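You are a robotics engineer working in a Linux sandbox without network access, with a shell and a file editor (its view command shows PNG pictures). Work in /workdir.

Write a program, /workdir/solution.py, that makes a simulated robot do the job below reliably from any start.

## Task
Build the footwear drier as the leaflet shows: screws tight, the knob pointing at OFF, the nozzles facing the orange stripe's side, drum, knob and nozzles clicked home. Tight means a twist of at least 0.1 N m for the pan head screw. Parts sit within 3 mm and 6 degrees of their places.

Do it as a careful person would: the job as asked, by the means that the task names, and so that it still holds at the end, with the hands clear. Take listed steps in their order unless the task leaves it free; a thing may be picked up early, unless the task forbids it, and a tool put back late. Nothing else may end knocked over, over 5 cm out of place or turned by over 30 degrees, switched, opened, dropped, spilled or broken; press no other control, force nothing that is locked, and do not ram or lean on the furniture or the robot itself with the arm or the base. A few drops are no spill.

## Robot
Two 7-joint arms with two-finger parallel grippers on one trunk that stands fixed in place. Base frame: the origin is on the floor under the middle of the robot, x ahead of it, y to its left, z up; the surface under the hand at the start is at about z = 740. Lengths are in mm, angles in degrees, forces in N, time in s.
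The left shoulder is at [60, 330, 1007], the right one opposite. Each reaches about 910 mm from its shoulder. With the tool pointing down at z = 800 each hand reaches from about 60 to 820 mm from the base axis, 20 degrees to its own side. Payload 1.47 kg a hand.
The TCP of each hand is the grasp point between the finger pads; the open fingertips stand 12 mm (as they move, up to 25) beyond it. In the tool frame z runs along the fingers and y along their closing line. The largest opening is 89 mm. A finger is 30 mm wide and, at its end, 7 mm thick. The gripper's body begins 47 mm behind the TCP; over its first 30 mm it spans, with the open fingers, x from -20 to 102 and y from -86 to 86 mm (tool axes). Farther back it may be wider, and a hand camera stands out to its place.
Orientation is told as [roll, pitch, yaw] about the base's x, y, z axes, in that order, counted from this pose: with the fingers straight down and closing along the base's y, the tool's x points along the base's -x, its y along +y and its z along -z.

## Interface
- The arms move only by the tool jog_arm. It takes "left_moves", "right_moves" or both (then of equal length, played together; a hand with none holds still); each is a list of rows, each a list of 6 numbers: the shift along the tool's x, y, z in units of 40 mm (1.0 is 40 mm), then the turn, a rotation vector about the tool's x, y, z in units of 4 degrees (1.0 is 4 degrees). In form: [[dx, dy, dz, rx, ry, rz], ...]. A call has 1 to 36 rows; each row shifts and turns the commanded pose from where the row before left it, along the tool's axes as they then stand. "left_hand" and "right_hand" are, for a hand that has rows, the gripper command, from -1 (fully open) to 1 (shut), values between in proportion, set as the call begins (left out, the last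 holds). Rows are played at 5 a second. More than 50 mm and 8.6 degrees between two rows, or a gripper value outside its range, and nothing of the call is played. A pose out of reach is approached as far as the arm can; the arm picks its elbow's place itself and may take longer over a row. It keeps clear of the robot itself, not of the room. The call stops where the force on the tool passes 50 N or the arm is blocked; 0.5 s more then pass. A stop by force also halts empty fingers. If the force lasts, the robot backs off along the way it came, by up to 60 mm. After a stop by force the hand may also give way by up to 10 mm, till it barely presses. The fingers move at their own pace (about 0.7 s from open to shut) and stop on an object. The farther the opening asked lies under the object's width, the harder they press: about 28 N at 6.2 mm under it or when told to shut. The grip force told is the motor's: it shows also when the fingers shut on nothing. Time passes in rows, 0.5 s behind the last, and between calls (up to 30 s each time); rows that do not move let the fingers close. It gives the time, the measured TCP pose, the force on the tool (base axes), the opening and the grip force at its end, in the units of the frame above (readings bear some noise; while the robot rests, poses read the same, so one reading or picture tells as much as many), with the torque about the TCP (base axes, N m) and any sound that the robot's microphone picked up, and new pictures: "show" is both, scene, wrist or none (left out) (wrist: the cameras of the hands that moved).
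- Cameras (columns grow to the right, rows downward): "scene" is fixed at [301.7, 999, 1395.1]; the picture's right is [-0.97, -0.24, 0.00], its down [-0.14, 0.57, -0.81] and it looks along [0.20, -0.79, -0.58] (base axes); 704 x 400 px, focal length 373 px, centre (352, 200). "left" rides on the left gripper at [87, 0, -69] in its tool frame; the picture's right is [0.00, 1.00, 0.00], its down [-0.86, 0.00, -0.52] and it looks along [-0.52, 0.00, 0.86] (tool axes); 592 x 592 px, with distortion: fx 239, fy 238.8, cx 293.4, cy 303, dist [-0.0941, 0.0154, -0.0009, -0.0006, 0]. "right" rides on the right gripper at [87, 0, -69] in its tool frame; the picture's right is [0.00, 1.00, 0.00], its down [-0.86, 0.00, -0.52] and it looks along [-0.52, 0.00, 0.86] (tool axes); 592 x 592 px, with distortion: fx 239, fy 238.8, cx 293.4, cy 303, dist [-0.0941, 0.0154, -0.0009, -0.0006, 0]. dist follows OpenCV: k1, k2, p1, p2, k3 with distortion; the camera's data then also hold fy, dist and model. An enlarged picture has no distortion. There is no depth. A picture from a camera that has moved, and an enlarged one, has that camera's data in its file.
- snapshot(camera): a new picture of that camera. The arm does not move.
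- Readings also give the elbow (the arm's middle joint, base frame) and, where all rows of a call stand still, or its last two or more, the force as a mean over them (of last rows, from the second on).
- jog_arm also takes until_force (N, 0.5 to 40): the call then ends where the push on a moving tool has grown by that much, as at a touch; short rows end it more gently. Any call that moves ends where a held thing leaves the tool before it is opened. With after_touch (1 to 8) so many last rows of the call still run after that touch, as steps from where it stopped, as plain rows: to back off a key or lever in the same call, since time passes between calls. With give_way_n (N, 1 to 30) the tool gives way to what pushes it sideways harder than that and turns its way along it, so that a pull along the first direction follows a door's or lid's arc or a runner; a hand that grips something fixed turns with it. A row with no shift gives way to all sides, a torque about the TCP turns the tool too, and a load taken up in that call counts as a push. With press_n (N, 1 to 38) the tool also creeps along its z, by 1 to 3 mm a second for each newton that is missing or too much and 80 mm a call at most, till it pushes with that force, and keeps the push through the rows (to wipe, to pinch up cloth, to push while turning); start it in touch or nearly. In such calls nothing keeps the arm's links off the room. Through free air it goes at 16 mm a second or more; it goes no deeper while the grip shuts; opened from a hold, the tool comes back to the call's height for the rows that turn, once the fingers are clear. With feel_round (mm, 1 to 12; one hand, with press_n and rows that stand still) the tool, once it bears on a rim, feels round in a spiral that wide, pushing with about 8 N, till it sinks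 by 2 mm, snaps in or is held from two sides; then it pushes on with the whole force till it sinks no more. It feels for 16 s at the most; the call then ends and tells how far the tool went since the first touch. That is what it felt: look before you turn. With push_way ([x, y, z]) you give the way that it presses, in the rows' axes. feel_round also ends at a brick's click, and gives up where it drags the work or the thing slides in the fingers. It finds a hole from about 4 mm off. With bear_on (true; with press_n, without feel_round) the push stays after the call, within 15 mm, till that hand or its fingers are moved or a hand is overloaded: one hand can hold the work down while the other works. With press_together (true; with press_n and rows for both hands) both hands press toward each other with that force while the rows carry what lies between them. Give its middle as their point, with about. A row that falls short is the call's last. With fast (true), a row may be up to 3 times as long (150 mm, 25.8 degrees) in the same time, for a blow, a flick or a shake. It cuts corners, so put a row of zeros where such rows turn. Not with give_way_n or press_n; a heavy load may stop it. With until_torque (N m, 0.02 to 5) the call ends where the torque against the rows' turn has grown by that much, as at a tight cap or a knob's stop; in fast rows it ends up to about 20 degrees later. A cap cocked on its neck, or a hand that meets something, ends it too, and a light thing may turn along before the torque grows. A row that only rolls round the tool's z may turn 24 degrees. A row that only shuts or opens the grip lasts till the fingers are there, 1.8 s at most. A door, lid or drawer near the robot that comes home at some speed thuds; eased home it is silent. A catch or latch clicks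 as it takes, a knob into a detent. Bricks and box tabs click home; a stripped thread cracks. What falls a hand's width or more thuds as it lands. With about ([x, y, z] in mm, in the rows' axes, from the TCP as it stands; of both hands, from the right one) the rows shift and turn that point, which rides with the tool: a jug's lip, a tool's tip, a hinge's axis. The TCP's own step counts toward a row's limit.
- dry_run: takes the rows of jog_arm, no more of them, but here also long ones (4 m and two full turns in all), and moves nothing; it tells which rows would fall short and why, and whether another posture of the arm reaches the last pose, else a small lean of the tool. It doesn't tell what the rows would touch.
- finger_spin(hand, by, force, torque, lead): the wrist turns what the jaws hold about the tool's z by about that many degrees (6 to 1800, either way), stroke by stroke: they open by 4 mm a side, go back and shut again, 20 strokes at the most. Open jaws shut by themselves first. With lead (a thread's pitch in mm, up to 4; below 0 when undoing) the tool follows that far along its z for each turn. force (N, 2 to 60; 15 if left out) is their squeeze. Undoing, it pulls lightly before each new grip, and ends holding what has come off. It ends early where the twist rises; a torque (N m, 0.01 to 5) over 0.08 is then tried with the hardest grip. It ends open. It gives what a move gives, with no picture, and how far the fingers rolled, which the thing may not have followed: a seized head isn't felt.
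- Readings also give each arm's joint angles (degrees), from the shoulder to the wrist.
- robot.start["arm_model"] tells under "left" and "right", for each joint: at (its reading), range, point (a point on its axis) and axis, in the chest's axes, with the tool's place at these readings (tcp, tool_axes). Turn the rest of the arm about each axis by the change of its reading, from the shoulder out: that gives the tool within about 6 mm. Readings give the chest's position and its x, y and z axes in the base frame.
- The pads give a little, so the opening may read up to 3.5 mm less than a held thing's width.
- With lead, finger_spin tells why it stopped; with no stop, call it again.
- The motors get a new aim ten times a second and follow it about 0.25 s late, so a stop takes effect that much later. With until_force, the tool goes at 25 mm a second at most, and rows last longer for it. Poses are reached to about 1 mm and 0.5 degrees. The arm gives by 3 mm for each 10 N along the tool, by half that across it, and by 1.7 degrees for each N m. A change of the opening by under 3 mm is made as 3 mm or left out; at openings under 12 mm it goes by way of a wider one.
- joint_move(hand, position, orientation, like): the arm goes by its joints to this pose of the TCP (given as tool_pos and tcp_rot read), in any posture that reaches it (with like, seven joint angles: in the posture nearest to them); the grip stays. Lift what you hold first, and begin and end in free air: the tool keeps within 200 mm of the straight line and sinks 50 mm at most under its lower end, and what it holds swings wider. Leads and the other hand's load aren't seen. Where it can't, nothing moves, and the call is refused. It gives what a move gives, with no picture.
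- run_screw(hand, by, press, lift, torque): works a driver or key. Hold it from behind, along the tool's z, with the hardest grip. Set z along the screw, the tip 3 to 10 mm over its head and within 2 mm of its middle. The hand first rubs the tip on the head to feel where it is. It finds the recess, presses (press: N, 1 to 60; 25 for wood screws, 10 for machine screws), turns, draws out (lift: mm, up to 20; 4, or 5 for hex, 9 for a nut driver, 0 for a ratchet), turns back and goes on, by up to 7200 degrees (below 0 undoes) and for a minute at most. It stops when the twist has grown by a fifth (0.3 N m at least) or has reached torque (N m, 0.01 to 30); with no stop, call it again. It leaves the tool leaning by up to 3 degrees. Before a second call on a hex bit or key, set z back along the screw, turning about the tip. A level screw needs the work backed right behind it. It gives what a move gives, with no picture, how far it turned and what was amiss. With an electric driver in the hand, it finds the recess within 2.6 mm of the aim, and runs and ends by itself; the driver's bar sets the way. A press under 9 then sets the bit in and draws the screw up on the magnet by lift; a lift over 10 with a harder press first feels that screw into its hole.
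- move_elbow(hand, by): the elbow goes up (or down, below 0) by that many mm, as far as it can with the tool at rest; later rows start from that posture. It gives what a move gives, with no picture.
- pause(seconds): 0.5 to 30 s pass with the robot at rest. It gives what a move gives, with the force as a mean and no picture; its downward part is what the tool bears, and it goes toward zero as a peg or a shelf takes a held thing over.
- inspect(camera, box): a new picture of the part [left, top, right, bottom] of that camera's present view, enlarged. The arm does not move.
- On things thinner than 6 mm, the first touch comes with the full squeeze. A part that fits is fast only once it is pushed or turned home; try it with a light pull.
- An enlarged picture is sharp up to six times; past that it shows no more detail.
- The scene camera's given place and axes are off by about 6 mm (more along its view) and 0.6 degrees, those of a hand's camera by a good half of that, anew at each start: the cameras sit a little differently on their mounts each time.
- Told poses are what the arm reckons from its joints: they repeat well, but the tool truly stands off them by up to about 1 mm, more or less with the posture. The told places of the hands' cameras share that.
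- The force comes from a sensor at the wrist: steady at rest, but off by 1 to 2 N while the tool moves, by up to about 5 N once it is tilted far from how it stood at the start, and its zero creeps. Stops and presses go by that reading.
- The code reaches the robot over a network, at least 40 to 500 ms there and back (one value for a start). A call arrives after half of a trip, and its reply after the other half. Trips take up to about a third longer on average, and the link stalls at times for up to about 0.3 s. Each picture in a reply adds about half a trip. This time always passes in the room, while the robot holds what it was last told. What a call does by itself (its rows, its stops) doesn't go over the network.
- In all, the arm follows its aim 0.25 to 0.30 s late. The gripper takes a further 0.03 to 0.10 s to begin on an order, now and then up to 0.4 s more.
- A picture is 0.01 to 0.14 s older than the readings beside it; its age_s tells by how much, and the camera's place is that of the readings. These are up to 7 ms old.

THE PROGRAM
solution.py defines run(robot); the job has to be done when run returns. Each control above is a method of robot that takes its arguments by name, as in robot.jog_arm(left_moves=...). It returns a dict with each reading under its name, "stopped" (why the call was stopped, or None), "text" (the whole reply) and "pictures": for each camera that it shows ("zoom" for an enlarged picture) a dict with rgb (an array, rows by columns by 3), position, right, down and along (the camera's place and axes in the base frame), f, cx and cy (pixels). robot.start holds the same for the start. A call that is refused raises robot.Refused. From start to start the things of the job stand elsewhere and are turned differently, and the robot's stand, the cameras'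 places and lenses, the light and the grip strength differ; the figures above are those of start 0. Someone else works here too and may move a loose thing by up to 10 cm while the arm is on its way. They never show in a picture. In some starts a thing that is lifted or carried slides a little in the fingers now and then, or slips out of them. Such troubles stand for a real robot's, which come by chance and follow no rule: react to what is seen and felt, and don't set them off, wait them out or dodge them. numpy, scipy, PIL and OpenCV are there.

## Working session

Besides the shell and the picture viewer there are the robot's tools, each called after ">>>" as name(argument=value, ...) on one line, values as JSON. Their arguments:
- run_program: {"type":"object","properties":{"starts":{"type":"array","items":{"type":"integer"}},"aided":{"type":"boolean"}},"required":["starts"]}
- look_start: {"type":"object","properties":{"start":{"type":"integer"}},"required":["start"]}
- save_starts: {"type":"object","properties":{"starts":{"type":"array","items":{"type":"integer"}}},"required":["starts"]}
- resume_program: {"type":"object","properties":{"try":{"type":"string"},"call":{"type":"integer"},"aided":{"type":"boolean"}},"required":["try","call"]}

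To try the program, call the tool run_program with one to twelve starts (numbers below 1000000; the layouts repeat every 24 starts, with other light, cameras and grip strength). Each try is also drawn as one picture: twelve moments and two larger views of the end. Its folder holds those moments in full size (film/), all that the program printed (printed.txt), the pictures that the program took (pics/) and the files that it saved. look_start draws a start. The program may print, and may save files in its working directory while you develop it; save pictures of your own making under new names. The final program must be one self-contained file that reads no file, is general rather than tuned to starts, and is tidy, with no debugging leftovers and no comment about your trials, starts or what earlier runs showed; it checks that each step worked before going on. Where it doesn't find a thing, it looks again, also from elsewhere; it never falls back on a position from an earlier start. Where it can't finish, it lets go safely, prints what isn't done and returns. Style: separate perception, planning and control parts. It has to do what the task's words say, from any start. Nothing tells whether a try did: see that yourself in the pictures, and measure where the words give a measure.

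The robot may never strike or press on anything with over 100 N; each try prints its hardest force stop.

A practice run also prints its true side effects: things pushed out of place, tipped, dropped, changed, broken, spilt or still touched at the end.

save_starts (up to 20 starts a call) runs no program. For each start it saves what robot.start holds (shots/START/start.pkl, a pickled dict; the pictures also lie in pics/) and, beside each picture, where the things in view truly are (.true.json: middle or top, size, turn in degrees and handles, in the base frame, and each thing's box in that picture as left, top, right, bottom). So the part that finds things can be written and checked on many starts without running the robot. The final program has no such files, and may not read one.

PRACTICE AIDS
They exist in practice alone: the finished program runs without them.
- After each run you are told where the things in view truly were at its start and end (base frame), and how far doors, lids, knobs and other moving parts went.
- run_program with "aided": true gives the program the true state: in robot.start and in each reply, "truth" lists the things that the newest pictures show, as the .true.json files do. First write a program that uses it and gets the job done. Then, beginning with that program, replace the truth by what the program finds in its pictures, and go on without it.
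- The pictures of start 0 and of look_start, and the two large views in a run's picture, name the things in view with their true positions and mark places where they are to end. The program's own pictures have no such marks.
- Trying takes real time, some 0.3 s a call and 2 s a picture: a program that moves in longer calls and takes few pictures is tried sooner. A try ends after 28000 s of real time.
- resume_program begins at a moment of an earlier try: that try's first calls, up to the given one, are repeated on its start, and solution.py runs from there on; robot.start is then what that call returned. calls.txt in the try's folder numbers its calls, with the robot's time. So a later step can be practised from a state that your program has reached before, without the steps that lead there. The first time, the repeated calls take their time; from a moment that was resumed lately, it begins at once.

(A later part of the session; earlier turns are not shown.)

```bash
cd /workdir; sed -n '60,135p;165,372p;418,449p' dev/src/50_planning.py
```

```text
        return self.strain() + excess(np.abs(self.twist), 100, 150) + np.abs(self.twist) / 600

    def links(self):
        """Points along the forearm, and across the wrist."""
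        forearm = [self.wrist + share * (self.elbow - self.wrist) for share in (0, 0.15, 0.3, 0.45)]
        return np.stack([*forearm, self.wrist + 50 * self.hinge, self.wrist - 50 * self.hinge, self.flange], axis=1)


@functools.cache
def hand_cloud(opening, shut_to=None):
    """Points on the hand, the corners first, and for each the margin (see Relief) that it must keep."""
    solids = hand_shape(opening).solids
    parts = [(solid, 5, 1) for solid in solids[:4]] + [(solid, 8, 2) for solid in solids[4:8]] + [(solids[8], 16, 3)]
    parts += [(Solid(corners), 18, 3) for corners in (box((30, 107), (-15, 15), (-150, -62)),
                                                      box((-55, -30), (-17, 17), (-118, -80)),
                                                      lathe((50, -160), (50, -210), sides=8))]
    if shut_to is not None:
        parts += [(solid, 8, 1) for solid in hand_shape(shut_to).solids[:2]]
    clouds = [(solid.corners, margin) for solid, _, margin in parts]
    clouds += [(solid.skin(spacing), margin) for solid, spacing, margin in parts]
    return (np.vstack([points for points, _ in clouds]).astype(np.float32),
            np.concatenate([np.full(len(points), margin) for points, margin in clouds]))


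def lowering_cost(relief, tools, cloud):
    """The cost of lowering the hand straight down to each pose: infinite if it would touch something."""
    (points, margins), tools = cloud, tools.astype(np.float32)
    cost = np.full(len(tools), np.inf)
    likely = np.flatnonzero(relief.room(carry_all(tools, points[:80]), margins[:80])[0] > 0)
    for part in np.array_split(likely, 1 + len(likely) // 200):
        least, more, most = relief.room(carry_all(tools[part], points), margins, margins + 1, margins + 2)
        cost[part] = np.where(least > 0, 0.8 * (more < 0) + 0.3 * (most < 0), np.inf)
    return cost


def free_ground(relief, world):
    """Points on the table, and how far each lies from all things and from the table's edge."""
    points = box(*(corner + Relief.CELL * np.arange(0, size, 2) for corner, size in zip(Relief.CORNER, Relief.SIZE)), (TABLE,))
    bare = relief.maps[2, ::2, ::2] < TABLE + 4
    bare &= world.open_ground(points).reshape(bare.shape)
    return points, 2 * Relief.CELL * cv2.distanceTransform(bare.astype(np.uint8), cv2.DIST_L2, 5).ravel() + 4


def curve(shoulder, start, end, long_way, bulge):
    """Poses from start to end that turn about the vertical. A bulge draws them toward an easy, upright posture."""
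    change = end[:3, :3] @ start[:3, :3].T
    yaw = np.degrees(np.arctan2(change[1, 0] - change[0, 1], change[0, 0] + change[1, 1]))
    tilt = Rotation.from_matrix(turn(Z, -yaw)[:3, :3] @ change).as_rotvec()
    yaw -= np.copysign(360, yaw) * long_way
    count = max(gap(start, end)[0] / 22, (abs(yaw) + np.degrees(norm(tilt))) / 5, 20 * bulge, 1)
    share = np.linspace(0, 1, int(np.ceil(count)) + 1)[:, None]
    axes = (Rotation.from_rotvec(share * np.radians(yaw) * Z) * Rotation.from_rotvec(share * tilt)).as_matrix() @ start[:3, :3]
    places = start[:3, 3] + share * (end - start)[:3, 3]
    pull, outward = bulge * np.sin(np.pi * share), (places - shoulder) * (1, 1, 0)
    poses = np.tile(np.eye(4), (len(share), 1, 1))
    poses[:, :3, :3] = Rotation.from_rotvec(pull * np.cross(axes[:, :, 2], -Z)).as_matrix() @ axes
    poses[:, :3, 3] = places + pull * (450 * unit(outward) - outward)
    return poses


def route(shoulder, relief, start, end, points, twist=None):
    """Poses that take the points (of hand and load) from straight above start to straight above end, or None."""
    for margin, bulge in itertools.product((Relief.WIDE, Relief.NARROW), (0, 0.4, 0.8)):
        for long_way in (False, True):
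            poses = curve(shoulder, start, end, long_way, bulge)
            lifts = np.maximum(-relief.room(carry_all(poses, points), margin)[0],
                               -relief.room(Posture(shoulder, poses).links(), Relief.FOREARM)[0]).clip(0)
            steps = np.abs(np.subtract.outer(np.arange(len(poses)), np.arange(len(poses))))
            poses[:, 2, 3] += (lifts - 25 * np.maximum(steps - 1, 0)).max(1)
            posture = Posture(shoulder, poses)
            twists = np.unwrap(posture.twist, period=360)
            twists += 0 if twist is None else 360 * np.round((twist - twists[0]) / 360)
            strain = np.isinf(posture.strain(lenient=1)) | (np.abs(twists) > max(163, abs(twists[0]) + 1))
            if not strain[2:].any() and not strain[-1] and posture.stretch.max() < 646:
                return poses
    return None
                    grips += [(grip @ turn(Z, flip), width, cost + pad_cost) for flip in (0, 180)]
        return cls(*zip(*grips))


def pick_opening(width):
    return round(min(width + np.clip(0.4 * width, 8, 14), 88))


def release_opening(width):
    return round(max(width + 8, 14))


Move = collections.namedtuple("Move", "cost arm thing start grip width goal final", defaults=[False])
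Move.__doc__ = "An arm takes a thing by a grip from its pose at the start to a goal, which is final if it is its seat."


class Planner:
    """Chooses how to move one thing. It shuns the tool poses at which something has gone wrong."""

    RELAY = 1.5                                 # the cost of setting a thing down on the way

    def __init__(self, world, thing, arms, shunned=(), grips=None, ignored=()):
        self.world, self.thing, self.arms, self.shunned = world, thing, arms, shunned
        self.kind, self.around = thing.kind, Relief(world.besides(thing, *ignored))
        if thing.base in arms:
            self.grips = Grips([inv(thing.local)], [thing.base.opening], [0])
            self.starts, self.picks = thing.pose[None], {thing.base: np.zeros((1, 1))}
        else:
            sunk = -self.around.room(thing.corners()[None], 0)[0][0]
            self.grips = grips or Grips.of(self.kind)
            self.starts = shift(z=sunk if 0 < sunk < 1.5 else 0) @ thing.pose @ self.kind.spins
            self.picks = {arm: self.rate(arm, self.starts, HOVER, picking=True) + self.grips.costs for arm in arms}

    def rate(self, arm, poses, rise, picking=False, wanted=True):
        """The cost of each wanted grip at each pose of the thing, if the hand comes down by rise."""
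        grips, relief, ups = self.grips, self.around, poses[:, 2, :3]
        slant, sink = ups @ grips.poses[:, :3, 1].T, -ups @ grips.poses[:, :3, 2].T
        steepest = 0.2 if self.kind.is_at_rest(poses[0]) else 0.4
        which, grip = np.nonzero((np.abs(slant) < steepest) & (sink > 0.42) & wanted)
        tools = poses[which] @ grips.poses[grip]
        low = Posture(arm.shoulder, tools)
        cost = np.maximum(low.cost(), Posture(arm.shoulder, moved(tools, rise * Z)).cost())
        cost += 3.5 * (1 - sink[which, grip]) + 20 * slant[which, grip] ** 2 + 3 * np.maximum(-tools[:, 2, 0], 0)
        cost[relief.room(low.links(), Relief.FOREARM)[0] < 0] = np.inf
        for pose in self.shunned:
            cost += 1.5 * (norm((tools - pose)[:, :3] / (0.6, 0.6, 0.6, 60), axis=(1, 2)) < 1)
        for width in np.unique(grips.widths):
            some = np.flatnonzero((grips.widths[grip] == width) & np.isfinite(cost))
            opening = pick_opening(width) if picking else release_opening(width)
            cost[some] += lowering_cost(relief, tools[some], hand_cloud(opening, round(width)))
        costs = np.full(slant.shape, np.inf)
        costs[which, grip] = cost
        return costs

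    def can_pick(self, arm):
        """Which of the grips the arm can take where the thing is now."""
        return np.isfinite(self.picks[arm]).any(0)

    def can_pick_any(self, arm):
        return self.can_pick(arm).any()

    def _move(self, arm, goals, places, rise):
        """The cheapest move to one of the goals for which there is a route."""
        picks, grips = self.picks[arm], self.grips
        totals = picks.min(0) + places.min(0)
        for index in np.argsort(totals)[:4]:
            if np.isfinite(totals[index]):
                start, goal = self.starts[picks[:, index].argmin()], goals[places[:, index].argmin()]
                grip, width = grips.poses[index], grips.widths[index]
                points = np.vstack([hand_cloud(round(width))[0][::3], load_points(self.kind, grip)])
                if route(arm.shoulder, self.around, start @ grip, shift(z=rise) @ goal @ grip, points) is not None:
                    return Move(totals[index], arm, self.thing, start, grip, width, goal)
        return None

    def _spots(self, arms, keep_out=()):
        """Free places on the table that these arms reach, and their costs; the best come first."""
        relief = Relief([*self.world.besides(self.thing), *keep_out]) if keep_out else self.around
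        points, room = free_ground(relief, self.world)
        span = norm(self.kind.shape.corners - self.kind.heart, axis=1).max()
        room = room - (span / 2 if self.kind in PIPES else span)
        distances = np.array([norm((points - arm.shoulder)[:, :2], axis=1) for arm in arms])
        cost = (2.5 * excess(-room, -110, -8) + norm(points - self.thing.heart, axis=1) / 1500
                + (excess(distances, 620, 780) + excess(-distances, -420, -300)).sum(0))
        while np.isfinite(cost.min()):
            spot = points[cost.argmin()]
            yield spot, cost.min()
            cost[norm(points - spot, axis=1) < 80] = np.inf

    def _stands(self, arm, spot, wanted, picking=False):
        """The poses in which the thing can stand at a spot, and for each of them the cost of each wanted grip."""
        stands = shift(*spot) @ np.vstack(self.kind.stands)
        costs = self.rate(arm, (stands[:, None] @ self.kind.spins).reshape(-1, 4, 4), HOVER, picking, wanted)
        return stands, costs.reshape(len(stands), len(self.kind.spins), -1)

    def _set_down(self, arm, spot, sequels):
        """The move that stands the thing at a spot so that it and its sequel (a cost for each stand) are cheapest."""
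        stands, places = self._stands(arm, spot, self.can_pick(arm))
        totals = (places.min(1) + self.picks[arm].min(0)).min(1) + sequels
        for index in np.argsort(totals)[:3]:
            move = np.isfinite(totals[index]) and self._move(arm, stands[index] @ self.kind.spins, places[index], HOVER)
            if move:
                return move._replace(cost=totals[index])
        return None

    def _sequels(self, arm, spot, seats):
        """For each stand at a spot, the cost of going on to the seat: at once, or after standing the thing upright."""
        ends = seats + self.grips.costs
        upright = np.vstack(self.kind.stands)[:, 2, 2] > 0.99
        righting = np.full(len(ends), np.inf)
        if upright.any() and not upright.all():
            righting = self._stands(arm, spot, True)[1][upright].min((0, 1)) + self.grips.costs + 2 * self.RELAY
        picks = self._stands(arm, spot, np.isfinite(np.minimum(ends, righting)), picking=True)[1].min(1)
        return self.RELAY + np.minimum((picks + ends).min(1), np.where(upright, np.inf, (picks + righting).min(1)))

    def aside(self, keep_out=()):
        """A move to any free place, upright if that can be."""
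        tilts = 1 - np.vstack(self.kind.stands)[:, 2, 2]
        return cheapest(self._set_down(arm, spot, cost + 2 * tilts) for arm in filter(self.can_pick_any, self.picks)
                        for spot, cost in itertools.islice(self._spots([arm], keep_out), 4))

    def anyhow(self):
        """A move that lowers the held thing onto a free place, turned just as it is."""
        arm, thing = self.thing.base, self.thing
        lowest = min(thing.corners()[:, 2].min(), carry(arm.pose, hand_cloud(round(arm.opening))[0])[:, 2].min())
        for spot, cost in self._spots([arm]):
            goal = shift(*(spot - (*thing.heart[:2], lowest))) @ thing.pose
            return Move(cost, arm, thing, thing.pose, inv(thing.local), arm.opening, goal)
        return None

    def direct(self, home, rise):
        """The move that takes the thing home with one grip."""
        homes = home @ self.kind.spins
        best = cheapest(self._move(arm, homes, self.rate(arm, homes, rise, wanted=self.can_pick(arm)), rise)
                        for arm in self.picks)
        return best and best._replace(final=True)

    def toward(self, home, rise):
        """The move that takes the thing home, or the first of the moves that do so by way of the table."""
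        best = self.direct(home, rise)
        if best and best.cost < 4.5:
            return best
        seats = {arm: self.rate(arm, home @ self.kind.spins, rise) for arm in self.arms}
        pairs = [(first, second, self._spots({first, second})) for first in filter(self.can_pick_any, self.picks)
                 for second in self.arms if np.isfinite(seats[second]).any()]
        for tried in range(20):
            for first, second, spots in pairs:
                for spot, cost in itertools.islice(spots, 1):
                    sequels = cost + self._sequels(second, spot, seats[second].min(0))
                    if np.isfinite(sequels).any():
                        best = cheapest([best, self._set_down(first, spot, sequels)])
            if best and tried >= 3:
                break
        return best


def cheapest(moves):
    return min(filter(None, moves), key=lambda move: move.cost, default=None)


def plan_clearing(world, thing, arms, shunned, home, rise):
    """A move that takes away one of the loose things which keep this one from being brought home."""
    near = sorted((other for other in world.loose() if other is not thing),
                  key=lambda other: min(norm((other.heart - place)[:2]) for place in (thing.heart, home[:3, 3]))
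                  - other.heart[2])
    for count in range(1, min(len(near), 8) + 1):
        wanted = Planner(world, thing, arms, shunned, ignored=near[:count]).toward(home, rise)
        if wanted:
            hands = [Body(hand_shape(88), pose @ wanted.grip) for pose in (wanted.start, wanted.goal)]
            moves = (Planner(world, other, arms, shunned).aside(hands) for other in reversed(near[:count]))
            return next(filter(None, moves), None)
    return None


Stroke = collections.namedtuple("Stroke", "cost arm thing start end")
Stroke.__doc__ = "An arm moves a thing with its shut fingertips, which go from the start to the end."


def plan_stroke(world, thing, arms, shunned):
    """A stroke that brings a thing, which no grip fits, to more open ground: a push from behind, or a drag from above."""
    around, everything = Relief(world.besides(thing)), Relief(world.besides())
    skin, (points, margins) = thing.skin()[:300], hand_cloud(0)
    strokes, lengths = [], np.arange(10, 61, 10)
    for angle in range(0, 360, 20):
        way = bearing(angle)
        slid = skin + lengths[:, None, None] * way
        free = np.cumprod((around.room(slid, 0)[0] > -3) & (world.inset(slid).min(1) > 30)) > 0
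        if not free.any():
            continue
        crowded = np.mean(around.room(slid[free][:, :, None], Relief.WIDE)[0] < -20, axis=1) - lengths[free] / 200
        backs = np.arange(0, thing.shape.radius + 20, 5)
        tools = np.array([pointing_down(thing.heart - back * way, angle + yaw) for back in backs for yaw in (0, 90, 180, 270)])
        tools = moved(tools, (1 - everything.room(carry_all(tools, points), margins)[0])[:, None] * Z)
        grasp = skin[:, 2].max() - tools[:, 2, 3] + fingertip(0)
        behind = np.repeat(backs, 4)
        ends = moved(tools, np.outer(lengths[free][crowded.argmin()] + 10 * (behind > 0), way))
        costs = np.where(behind == 0, 1.5 + excess(-grasp, 3, 6), excess(-grasp, -12, -3) + behind / 100) + 3 * crowded.min()
        for share in (0.3, 0.6, 1):
            costs += lowering_cost(around, moved(tools + share * (ends - tools), 2 * Z), hand_cloud(0))
        for pose in shunned:
            costs += norm((tools - pose)[:, :3] / (0.6, 0.6, 0.6, 30), axis=(1, 2)) < 1
        for arm in arms:
            posture = Posture(arm.shoulder, tools)
            total = np.where(around.room(posture.links(), Relief.FOREARM)[0] > 0, costs + posture.cost(), np.inf)
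            if np.isfinite(total.min()):
                strokes.append(Stroke(total.min(), arm, thing, tools[total.argmin()], ends[total.argmin()]))
    return cheapest(strokes)




def plan_press(arms, relief, point):
    """The arm and the upright pose with which shut fingertips press on a point."""
    tools = np.array([pointing_down(point + fingertip(0) * Z, yaw) for yaw in range(0, 360, 15)])
    costs = np.array([Posture(arm.shoulder, moved(tools, 25 * Z)).cost() for arm in arms])
    costs += lowering_cost(relief, moved(tools, 10 * Z), hand_cloud(0))
    arm, tool = np.unravel_index(costs.argmin(), costs.shape)
    return (arms[arm], tools[tool]) if np.isfinite(costs.min()) else (None, None)


def plan_view(arms, world, thing, earlier=()):
    """The arm and the pose from which its camera sees a thing well, and otherwise than from the earlier eyes."""
    others, skin = world.besides(thing), carry(thing.pose, thing.shape.skin[:40])
    relief, points = Relief(world.besides() + [thing]), hand_cloud(88)[0][::3]
    turns = np.array([pointing_down((0, 0, 0), yaw, lean) for yaw in range(0, 360, 30) for lean in (0, 15, 30, 45)])
    options = []
    for arm, extra in itertools.product(arms, (0, 60, 140)):
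        cameras = turns @ arm.mount
        distance = 150 + thing.shape.radius + extra
        eyes = thing.heart - distance * unit(cameras[:, :3, 2] - 0.1 * cameras[:, :3, 1])
        tools = moved(turns, eyes - cameras[:, :3, 3])
        cost = Posture(arm.shoulder, tools).cost() + extra / 100 + 0.5 * arm.parked
        cost[relief.room(carry_all(tools, points), Relief.WIDE)[0] < 0] = np.inf
        for eye in earlier:
            cost += 2 * np.exp(-norm(eyes - eye, axis=1) / 60)
        options += [(cost[index], arm, tools[index], eyes[index]) for index in np.flatnonzero(np.isfinite(cost))]
    options = sorted(options, key=lambda option: option[0])[:40]
    hidden = [np.any([body.hides(eye, skin) for body in others], axis=0).mean() for *_, eye in options]
    if not options:
        return None, None
    return options[np.argmin([option[0] + 5 * share for option, share in zip(options, hidden)])][1:3]
```

```bash
cd /workdir; cat dev/replay.py; sed -n '/^class Relief/,$p' dev/src/10_geometry.py; ls runs 2>/dev/null | tail -5; ls
```

```text
"""exec(open('/workdir/dev/replay.py').read()); W,thing,views,truth,arms = replay('028_start0',601)"""
import sys; sys.path.insert(0,'/workdir/dev')
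from load import *
load(globals(),'70')
_NAMES = {'drier case': CASE, 'socket plate': PLATE, 'blower motor': MOTOR, 'blower drum': DRUM, 'heater block': HEATER, 'air filter': FILTER, 'clockwork timer': TIMER, 'scent pod': POD, 'timer knob': KNOB, 'long pipe': LONG_PIPE, 'short pipe': SHORT_PIPE, 'pan head screw': SCREW, 'air nozzle': NOZZLE}
def dumps(run,tag=''): return sorted(glob.glob('/workdir/runs/%s/d/*_%s*.pkl'%(run,tag)))
def replay(run,n=None,tag=''):
    f=run if n is None else glob.glob('/workdir/runs/%s/d/%04d_%s*.pkl'%(run,n,tag))[0]
    d=pickle.load(open(f,'rb')); st=d['state']; W=World(); W.edges=st['edges']
    arms=[Arm.__new__(Arm) for _ in st['arms']]; de=lambda r: None if r is None else (arms if r[0]=='a' else W.things)[r[1]]
    for t,(l,b,fo,*more) in zip(W.things,st['things']):
        t.local,t.base,t.found=l,de(b),fo
        if more: t.__dict__.update(more[0])
    for a,x in zip(arms,st['arms']): a.__dict__.update(x); a.load=de(x['load'])
    views=[]
    for x in d['views']:
        v=View.__new__(View); v.__dict__.update(x); v.rgb=cv2.imdecode(x['rgb'],1); v.screens=[Body(hand_shape(o),p) for p,o in x['screens']]
        if x['labels'] is not None: v.labels=cv2.imdecode(x['labels'],0)
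        views.append(v)
    for v in views:
        if 'subject' not in v.__dict__: v.subject=None if v.labels is not None else W.things[d['index']].heart
    W.st=st
    J=Job.__new__(Job); H=Hands.__new__(Hands); H.holster=Seat(DRIVER, W.one(JIG), shift(*HOLSTER, 11.5), entry=73); H.arms=arms; H.world=W; H.shunned=st['shunned']
    g=globals(); w0,h0=g['World'],g['Hands']; g['World']=lambda: W; g['Hands']=lambda *a: H
    try: J.__init__(None)
    finally: g['World'],g['Hands']=w0,h0
    for s,(t,c) in zip([s for _,_,ss in J.steps for s in ss if s],st['seats']): s.thing,s.sunk=de(t),c
    W.job=J
    return W,None if d['index'] is None else W.things[d['index']],views,d['truth'],arms
def err(thing,truth):
    c=[t for t in truth if _NAMES.get(t['name']) is thing.kind]
    if not c: return None
    t=min(c,key=lambda t: norm(t['centre']-thing.centre))
    return np.r_[thing.centre-t['centre'],wrap(heading(thing.pose[:3,0])-t['yaw']) if len(thing.kind.spins)==1 else 0,angle_between(thing.pose[:3,2],Z)-t.get('tilt',0)]
032_start16
032_start17
032_start18
032_start19
033_start0
__pycache__
data
dev
pics
runs
shots
solution.py
start0
```

```bash
cd /workdir; sed -n '/^class Relief/,/^class [A-Q]\|^# ====/p' dev/src/20_models.py dev/src/10_geometry.py dev/src/30_fit.py dev/src/50_planning.py | head -70; python3 /tmp/why.py 032_start18:450 032_start17:533 2>&1 | tail -20
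```

```text
class Relief:
    """The height of whatever stands on the table, as maps with ever wider margins."""

    CELL, CORNER, SIZE = 2.0, np.float32([100, -800]), (600, 1000)
    MARGINS = [(0, 0), (2, 0.6), (4, 3), (10, 8), (26, 20), (60, 50)]           # sideways and upward
    CLOSE, NARROW, WIDE, FOREARM = 1, 3, 4, 5

    def __init__(self, bodies, floor=TABLE):
        top = np.full(self.SIZE, floor, np.float32)
        for body in bodies:
            skin = body.skin().astype(np.float32)
            np.maximum.at(top.ravel(), self._cells(skin), skin[:, 2])
        maps, rounds = [], 0
        for sideways, upward in self.MARGINS:
            for rounds in range(rounds + 1, int(sideways / self.CELL) + 1):
                top = cv2.dilate(top, cv2.getStructuringElement(cv2.MORPH_RECT if rounds % 2 else cv2.MORPH_CROSS, (3, 3)))
            maps.append(top + upward)
        self.maps = np.array(maps)

    def _cells(self, points):
        rows, columns = (np.clip(((points[..., axis] - self.CORNER[axis]) / self.CELL).astype(np.int32), 0, size - 1)
                         for axis, size in enumerate(self.SIZE))
        return rows * self.SIZE[1] + columns

    def room(self, points, *margins):
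        """How far each cloud of points stands above the relief, for each of the given margins."""
        cells = self._cells(points)
        return [(points[..., 2] - self.maps.ravel()[cells + margin * self.maps[0].size]).min(-1) for margin in margins]
"""Builds the footwear drier that the leaflet shows.

Lengths are in mm, angles in degrees, forces in N. A pose is a 4 x 4 matrix in the robot's base frame.

The file has five parts:
  GEOMETRY    poses, convex solids, and the shapes of the parts and of the gripper
  PERCEPTION  finds those shapes in pictures and keeps a model of the table top
  PLANNING    arm kinematics, collision tests, and the choice of grips, views and free places
  CONTROL     the robot's calls: moving, looking, gripping, pressing
  JOB         the leaflet's steps, each with its check
"""
import collections
import contextlib
import copy
import functools
import itertools

import cv2
import numpy as np
from scipy.spatial import ConvexHull
from scipy.spatial.transform import Rotation

cv2.setNumThreads(1)


# ======================================================================================================
screw [422.3, 541.7, 756.0] cands 6480 posture ok 4192 links ok 3963 picks [np.int64(0), np.int64(0)]
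    [-3.8, 24.2, 10.7] 20 lean 34 cost 0.1
    [-4.1, 28.0, 23.0] 20 lean 29 cost 0.1
    [-4.7, 32.1, 55.3] 20 lean 21 cost 0.9
    [-5.1, 31.5, 46.2] 20 lean 21 cost 0.1
    [-5.6, 22.9, 15.9] 20 lean 32 cost 0.1
  stroke False
screw [339.4, 508.7, 756.8] cands 6480 posture ok 3300 links ok 2639 picks [np.int64(17), np.int64(0)]
    [3.0, 38.1, 46.0] 20 lean 21 cost 0.4
    [2.9, 39.0, 62.2] 20 lean 10 cost 0.8
    [1.5, 37.8, 5.2] 16 lean 12 cost 0.7
    [1.1, 42.5, 30.0] 20 lean 32 cost 0.2
    [1.0, 37.8, 3.1] 16 lean 12 cost 0.1
  stroke False
```

```bash
cd /workdir; sed -n '/^def fingertip/,/^def [a-gi-z]/p' dev/src/20_models.py | head -60; sed -n '8,25p;136,166p' dev/src/50_planning.py; sed -n '/^def jig_shape/,/^def /p' dev/src/20_models.py; grep -n "JIG_HOLES\|HOLSTER" dev/src/20_models.py
```

```text
def fingertip(opening):
    """How far the fingertips stand beyond the TCP."""
    return np.sqrt(55 ** 2 - (opening / 2 - 8.9) ** 2) - 30


class Relief:
    """The height of whatever stands on the table, as maps with ever wider margins."""

    CELL, CORNER, SIZE = 2.0, np.float32([100, -800]), (600, 1000)
    MARGINS = [(0, 0), (2, 0.6), (4, 3), (10, 8), (26, 20), (60, 50)]           # sideways and upward
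    CLOSE, NARROW, WIDE, FOREARM = 1, 3, 4, 5

    def __init__(self, bodies, floor=TABLE):
        top = np.full(self.SIZE, floor, np.float32)
        for body in bodies:
            skin = body.skin().astype(np.float32)
            np.maximum.at(top.ravel(), self._cells(skin), skin[:, 2])
        maps, rounds = [], 0
        for sideways, upward in self.MARGINS:
            for rounds in range(rounds + 1, int(sideways / self.CELL) + 1):
                top = cv2.dilate(top, cv2.getStructuringElement(cv2.MORPH_RECT if rounds % 2 else cv2.MORPH_CROSS, (3, 3)))
            maps.append(top + upward)
        self.maps = np.array(maps)

    def _cells(self, points):
        rows, columns = (np.clip(((points[..., axis] - self.CORNER[axis]) / self.CELL).astype(np.int32), 0, size - 1)
                         for axis, size in enumerate(self.SIZE))
        return rows * self.SIZE[1] + columns

    def room(self, points, *margins):
        """How far each cloud of points stands above the relief, for each of the given margins."""
        cells = self._cells(points)
        return [(points[..., 2] - self.maps.ravel()[cells + margin * self.maps[0].size]).min(-1) for margin in margins]
HOVER = 70                                      # from this far above a grip the hand takes its last look


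def pointing_down(place, yaw=180, lean=0):
    """A tool pose. At yaw 180 the camera is on the far side; a lean raises the camera's side."""
    return shift(*place) @ turn(Z, yaw) @ turn(Y, lean) @ frame(HAND_DOWN)


def excess(value, easy, limit):
    """A cost that is zero up to the easy value, rises to one at the limit, and is infinite beyond it."""
    share = np.maximum((value - easy) / (limit - easy), 0)
    return np.where(share > 1, np.inf, share ** 2)


def dots(a, b):
    return (a * b).sum(-1, keepdims=True)




def load_points(kind, grip):
    """Points on a held part, in the tool's frame."""
    return carry(inv(grip), kind.shape.skin[:400])


class Grips:
    """Ways to hold a thing: tool poses in its own frame, with their widths and costs."""

    PADS = [(0, 22, 0), (0, 13, 0.1), (0, 6.5, 0.4), (0, 4, 0.8), (9, 6, 0.9), (-9, 6, 0.9), (11.5, 2.7, 1.6),
            (-11.5, 2.7, 1.6)]                  # where a pad touches: off its middle, back from its tip; and the cost

    def __init__(self, poses, widths, costs):
        self.poses, self.widths, self.costs = np.array(poses), np.array(widths), np.array(costs)

    @classmethod
    @functools.cache
    def of(cls, kind):
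        """All the grips at its pinches with which the open hand keeps clear of the thing itself."""
        skin, grips = kind.shape.skin[:max(100, len(kind.shape.skin) // 8)], []
        for point, line, width, cost in kind.pinches:
            down = unit(np.cross(line, np.cross(-Z if abs(line[2]) < 0.99 else X, line)))
            pinch = frame(np.c_[np.cross(line, down), line, down], point)
            for (side, back, pad_cost), angle in itertools.product(cls.PADS, np.arange(0, 360, 11.25)):
                grip = pinch @ turn(Y, angle) @ shift(-side, 0, back - fingertip(width))
                points = carry(inv(grip), skin)
                near = points[points[:, 2] < fingertip(width) + 5]
                if (hand_shape(pick_opening(width)).distance(near) > np.where(near[:, 2] < -30, 5, 0.5)).all():
                    grips += [(grip @ turn(Z, flip), width, cost + pad_cost) for flip in (0, 180)]
        return cls(*zip(*grips))
def jig_shape():
    post = Solid(slab((34, 33.5, 11.5), (34, 33.5, 84.5), at=HOLSTER), lathe((4, 11.5), (4, 86), at=HOLSTER))
    holes = [lathe((3.5, 19.7), at=at) for at in JIG_HOLES]
    return Shape([block(95, 110, 0, 11.5), block(38, 80, 11.5, 19.7, (-28.5, -10)), post], holes)


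def driver_shape():
7:JIG_HOLES = [(-28.5, -30), (-28.5, 10)]
8:HOLSTER = (28, 33)                              # the hole in the jig's post, in which the screwdriver stands
90:    post = Solid(slab((34, 33.5, 11.5), (34, 33.5, 84.5), at=HOLSTER), lathe((4, 11.5), (4, 86), at=HOLSTER))
91:    holes = [lathe((3.5, 19.7), at=at) for at in JIG_HOLES]
```

```bash
cd /workdir; cat dev/over.sh dev/show.sh; dev/over.sh 032 | cut -c1-220
```

```text
#!/bin/bash
# over.sh RUNPREFIX: troubles and strays of each start
for d in /workdir/runs/$1_start*; do echo "== $(basename $d) $(tail -1 $d/log.txt | cut -c1-60) real $(( ($(stat -c %Y $d/log.txt) - $(stat -c %Y $d/solution.py)) / 60 ))min"; grep -E "TROUBLE|STRAY|CRASH|REFUSED|UNWIND|passed its limit" $d/log.txt | cut -c1-${W:-135} | head -${N:-7}; done
#!/bin/bash
# show.sh RUN from to : condensed log between two times
grep -vE "${X:-^\s*[0-9.]+ #[0-9]+ +\. |refit|plan ok|grasped True|insert:|measure}|^\s*[0-9.]+ #[0-9]+ *$" /workdir/runs/$1/log.txt | awk -v a=$2 -v b=$3 '$1>=a && $1<=b' | sed -E 's/\.0([],])/\1/g; s/, /,/g; s/ +/ /g' | cut -c1-${W:-130} | head -${N:-40}
== 032_start0 4203.1 #1789 END cpu 708 rss 351 real 72min
 514.6 #262 TROUBLE the fingers shut to 0 mm on the heater
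 522.2 #266 STRAY heater block is [517.0, -268.0, 760.0] tilt 0 yaw 135.0 believed [477.0, -189.0, 760.0] loose
1391.3 #553 TROUBLE the screw and the screwdriver's tip are not both seen
1608.1 #660 STRAY pan head screw is [592.0, 319.0, 802.0] tilt 79 yaw -165.0 believed [600.0, 323.0, 797.0] seated
1617.0 #665 TROUBLE the screw and the screwdriver's tip are not both seen
2481.6 #1044 TROUBLE the screw cannot be found
3293.2 #1395 TROUBLE the screw cannot be found
== 032_start10 2436.3 #1186 END cpu 171 rss 306 real 54min
 621.9 #338 TROUBLE the filter does not go into its seat
 752.4 #419 TROUBLE the timer slipped out of the fingers
 759.8 #423 STRAY clockwork timer is [534.0, 4.0, 771.0] tilt 0 yaw 83.0 believed [540.0, 45.0, 772.0] loose
 978.8 #562 TROUBLE the screw slipped out of the fingers
1840.7 #862 TROUBLE the long pipe slipped out of the fingers
1847.0 #867 STRAY long pipe is [694.0, -49.0, 820.0] tilt 0 yaw -84.0 believed [683.0, 7.0, 821.0] loose
== 032_start12 1323.9 #706 END cpu 128 rss 304 real 25min
 611.1 #320 STRAY pan head screw is [453.0, 783.0, 744.0] tilt 79 yaw -86.0 believed [449.0, 785.0, 750.0] loose
 760.5 #405 TROUBLE the fingers shut to 0 mm on the screw
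 770.2 #409 STRAY pan head screw is [500.0, 804.0, 744.0] tilt 79 yaw 180.0 believed [479.0, 806.0, 745.0] loose
 806.8 #429 TROUBLE the fingers shut to 0 mm on the screw
 837.5 #445 TROUBLE the fingers shut to 0 mm on the screw
 927.0 #491 UNWIND
1013.8 #540 TROUBLE the plate is not where it was
== 032_start13 3006.8 #1349 END cpu 210 rss 314 real 64min
 149.8 #55 UNWIND
 555.4 #280 TROUBLE the left arm fell 4 mm short (out of reach)
 690.5 #365 TROUBLE the filter is not in its seat
1040.9 #561 TROUBLE the screw and the screwdriver's tip are not both seen
1118.8 #608 TROUBLE the screw and the screwdriver's tip are not both seen
1196.5 #655 TROUBLE the screw and the screwdriver's tip are not both seen
2671.5 #1182 UNWIND
== 032_start14 1254.4 #631 END cpu 180 rss 306 real 24min
 547.8 #273 TROUBLE the left arm fell 4 mm short (out of reach)
 562.7 #281 TROUBLE the filter slipped out of the fingers
 573.2 #286 STRAY air filter is [503.0, 805.0, 760.0] tilt 0 yaw 142.0 believed [516.0, 776.0, 761.0] loose
 647.0 #328 TROUBLE the left arm fell 4 mm short (out of reach)
 810.8 #414 TROUBLE the left arm fell 4 mm short (out of reach)
1001.2 #526 TROUBLE the filter does not go into its seat
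1063.9 #561 TROUBLE the left arm fell 0 mm short (stopped in row 4 (left hand): the held thing left the tool; the commanded pose is now
== 032_start15 4202.9 #2123 END cpu 425 rss 344 real 84min
 171.3 #68 TROUBLE the heater slipped out of the fingers
 180.5 #73 STRAY heater block is [554.0, 601.0, 751.0] tilt 90 yaw 4.0 believed [541.0, 692.0, 761.0] loose
 453.7 #224 TROUBLE no way is found to bring the heater to its seat
 474.4 #235 TROUBLE no way is found to bring the heater to its seat
 714.2 #372 TROUBLE the hand met something on its way down to the plate
 723.5 #377 STRAY socket plate is [790.0, 502.0, 755.0] tilt 0 yaw -2.0 believed [719.0, 552.0, 755.0] loose
 973.6 #518 STRAY pan head screw is [650.0, 552.0, 744.0] tilt 79 yaw -5.0 believed [648.0, 556.0, 750.0] loose
== 032_start16 4203.8 #1928 END cpu 828 rss 318 real 68min
 344.4 #158 TROUBLE the fingers shut to 0 mm on the drum
 355.8 #162 STRAY blower drum is [671.0, 708.0, 748.0] tilt 0 yaw -58.0 believed [588.0, 720.0, 749.0] loose
 898.9 #464 STRAY pan head screw is [582.0, 159.0, 802.0] tilt 79 yaw 134.0 believed [565.0, 166.0, 798.0] seated
 917.3 #473 TROUBLE the screw is not in its seat
1593.1 #778 TROUBLE the screw cannot be found
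2085.7 #994 UNWIND
2182.4 #1030 TROUBLE the screw cannot be found
== 032_start17 1326.8 #697 END cpu 156 rss 368 real 25min
 558.5 #283 TROUBLE the left arm fell 8 mm short (stopped in row 3 (left hand): the held thing left the tool; the commanded pose is now
 560.8 #286 STRAY clockwork timer is [508.0, 106.0, 780.0] tilt 0 yaw 6.0 believed [506.0, 105.0, 819.0] held
 581.2 #298 STRAY clockwork timer is [437.0, -88.0, 771.0] tilt 0 yaw 0.0 believed [391.0, -88.0, 760.0] loose
 650.0 #347 TROUBLE the fingers shut to 0 mm on the plate
 657.1 #351 STRAY socket plate is [570.0, 399.0, 755.0] tilt 0 yaw -86.0 believed [651.0, 403.0, 755.0] loose
 789.2 #427 TROUBLE the screw slipped out of the fingers
 797.6 #432 STRAY pan head screw is [597.0, 360.0, 744.0] tilt 79 yaw 5.0 believed [610.0, 377.0, 749.0] loose
== 032_start18 1216.0 #612 END cpu 172 rss 351 real 23min
 156.3 #58 UNWIND
 262.3 #91 TROUBLE the left arm fell 37 mm short (stopped in row 10 (left hand): the force on the tool changed by as much as was asked;
 899.8 #450 TROUBLE no way is found to bring the screw to its seat
 923.2 #462 TROUBLE no way is found to bring the screw to its seat
 958.5 #479 TROUBLE no way is found to bring the screw to its seat
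1051.6 #526 TROUBLE no way is found to bring the screw to its seat
1074.4 #538 TROUBLE no way is found to bring the screw to its seat
== 032_start19 2134.0 #1210 END cpu 261 rss 347 real 46min
 151.8 #59 STRAY pan head screw is [410.0, 249.0, 744.0] tilt 79 yaw 50.0 believed [456.0, 509.0, 755.0] loose
 179.7 #69 STRAY heater block is [476.0, -83.0, 760.0] tilt 0 yaw -116.0 believed [445.0, -135.0, 760.0] loose
 402.4 #198 TROUBLE the heater slipped out of the fingers
 409.4 #202 STRAY heater block is [450.0, 26.0, 751.0] tilt 90 yaw -16.0 believed [459.0, 1.0, 789.0] loose
 507.9 #243 STRAY heater block is [590.0, 685.0, 825.0] tilt 3 yaw -45.0 believed [583.0, 692.0, 829.0] held
 507.9 #243 STRAY air nozzle is [501.0, 36.0, 756.0] tilt 92 yaw 94.0 believed [489.0, 11.0, 756.0] loose
 542.1 #265 TROUBLE the heater slipped out of the fingers
```

```bash
cd /workdir; sed -n '/^def hand_shape/,/^def fingertip/p' dev/src/20_models.py; N=45 W=170 dev/show.sh 032_start18 820 1000; echo; N=25 W=170 dev/show.sh 032_start12 1100 1400
```

```text
def hand_shape(opening):
    """The room that the gripper takes, in the tool's frame: finger ends, their links, and the body."""
    half, tip = opening / 2, fingertip(opening)
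    knee = np.interp(opening, (0, 89), (59, 87)), np.interp(opening, (0, 89), (-42, -70))
    link = (half + 3, tip - 45), (half + 18, tip - 39), (half + 34, tip - 58), knee, (knee[0], -90), (15, -75)
    fingers = both_sides(box((-15.6, 15.6), (half, half + 7), (tip - 40, tip)),
                         box((-8.5, 8.5), (half + 7, half + 14.5), (tip - 40, tip - 7)),
                         box((-15, 15), (half + 1, half + 18), (tip - 51, tip - 38)),
                         np.array([(x, y, z) for x in (-10, 10) for y, z in link]))
    body = np.vstack([box((-22, 22), (-52, 52), (-47,)), box((-38, 38), (-52, 52), (-85, -160))])
    return Shape(fingers + [Solid(body)], spacing=10)


def fingertip(opening):
 824.3 #410 held screw [0.87,0.87] d[-0.5,0.4,0.2,-0.6,-0,0] ERR[-2.4,-1.2,-0.8] tilt 79/80 
 835.2 #416 GRASP screw l c6.9 w11 lean 56/22 tw -135/55 [563,651,768]->[581,284,828] FINAL
 844.3 #420 locate screw 0.62 at [574,640,745] d[2.3,3.7,-0,3.9,-0,-0] ERR[0.5,2.5,0.5] tilt 79/79 
 844.3 #420 grasped False o 19.6 
 844.3 #420 GRASP screw l c7.1 w11 lean 56/22 tw -133/55 [567,656,768]->[581,284,828] FINAL
 849.6 #424 locate screw 0.66 at [575,639,744] d[0.1,-0.4,-0.5,-1.1,0.9,-0] ERR[0.7,2.1,-0.1] tilt 80/79 
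 873.2 #436 held screw [0.77,0.83] d[0.3,-0,-0.6,0.6,-1.1,0] ERR[0.1,-0.1,1.4] tilt 1/2 
 885.0 #445 STEP 11 install screw cpu 134 rss 350
 885.0 #445 plan NONE screw 
 885.0 #445 plan NONE screw 
 885.0 #445 plan NONE screw 
 885.0 #445 plan NONE screw 
 885.0 #445 plan NONE screw 
 885.0 #445 plan NONE screw 
 885.0 #445 plan NONE screw 
 885.0 #445 plan NONE screw 
 885.0 #445 plan NONE screw 
 885.0 #445 EXAMINE screw [422,542,756]
 899.8 #450 locate screw 0.63 at [423,541,756] d[0.1,-0.5,-0.1,-0.8,-0,0] ERR[-1,1.7,-0.6] tilt 79/79 
 899.8 #450 TROUBLE no way is found to bring the screw to its seat
 899.8 #450 CHECK case
 909.3 #457 plan NONE screw 
 909.3 #457 plan NONE screw 
 909.3 #457 plan NONE screw 
 909.3 #457 plan NONE screw 
 909.3 #457 plan NONE screw 
 909.3 #457 plan NONE screw 
 909.3 #457 plan NONE screw 
 909.3 #457 plan NONE screw 
 909.3 #457 plan NONE screw 
 909.3 #457 EXAMINE screw [423,541,756]
 923.2 #462 locate screw 0.65 at [422,542,756] d[-0.1,0.6,-0,0.6,-0,-0] ERR[-1.1,2.3,-0.6] tilt 79/79 
 923.2 #462 TROUBLE no way is found to bring the screw to its seat
 923.2 #462 CHECK case
 932.9 #469 plan NONE screw 
 932.9 #469 plan NONE screw 
 932.9 #469 plan NONE screw 
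 932.9 #469 plan NONE screw 
 932.9 #469 plan NONE screw 
 932.9 #469 plan NONE screw 
 932.9 #469 plan NONE screw 
 932.9 #469 plan NONE screw 
 932.9 #469 plan NONE screw 
 932.9 #469 EXAMINE screw [422,542,756]
 946.3 #474 locate screw 0.61 at [423,542,756] d[0.2,0.4,-0,0.5,-0,-0] ERR[-0.9,2.7,-0.6] tilt 79/79 

1101.4 #587 CHECK case
1110.6 #593 GRASP screw l c7.4 w11 lean 56/22 tw 127/4 [637,671,768]->[488,409,829] FINAL
1122.0 #597 locate screw 0.68 at [632,688,745] d[-0.2,0.3,-0,0.6,-0,-0] ERR[0.2,-1.2,0.5] tilt 79/79 
1142.4 #608 held screw [0.67,0.67] d[-0.2,0.2,0.1,-0.5,-0.6,-0] ERR[-0.3,0.1,1.3] tilt 1/2 
1142.4 #608 TROUBLE the plate is not where it was
1145.0 #612 held screw [0.67,0.7] d[-0.1,0,-0,-0.2,-0.4,-0] ERR[-0.4,0.1,1.3] tilt 1/2 
1164.3 #620 SURVEY ((0,0),180)
1224.4 #655 REVIEW; missing [] [4s]
1224.4 #655 CHECK case
1240.0 #663 GRASP screw l c7.4 w11 lean 56/22 tw 127/3 [637,671,768]->[488,411,829] FINAL
1252.9 #666 UNWIND
1269.6 #673 locate screw 0.68 at [632,688,745] d[0.3,0.4,-0,0.9,-0,-0] ERR[0.6,-1.2,0.5] tilt 79/79 
1290.1 #684 held screw [0.66,0.66] d[-0.2,0.2,0,-0.4,-0.5,-0] ERR[-0.3,-0,1.6] tilt 0/2 
1290.1 #684 TROUBLE the plate is not where it was
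1292.8 #688 held screw [0.67,0.67] d[-0.1,-0,-0,-0.2,-0.4,-0] ERR[-0.4,-0,1.5] tilt 0/2 
1299.1 #691 TROUBLE the left hand has no way to its goal
1301.3 #695 held screw [0.71,0.72] d[-0.1,0,0,-0.5,-0.1,-0] ERR[-0.5,-0.4,1.8] tilt 21/23 
1323.9 #706 END cpu 128 rss 304
```

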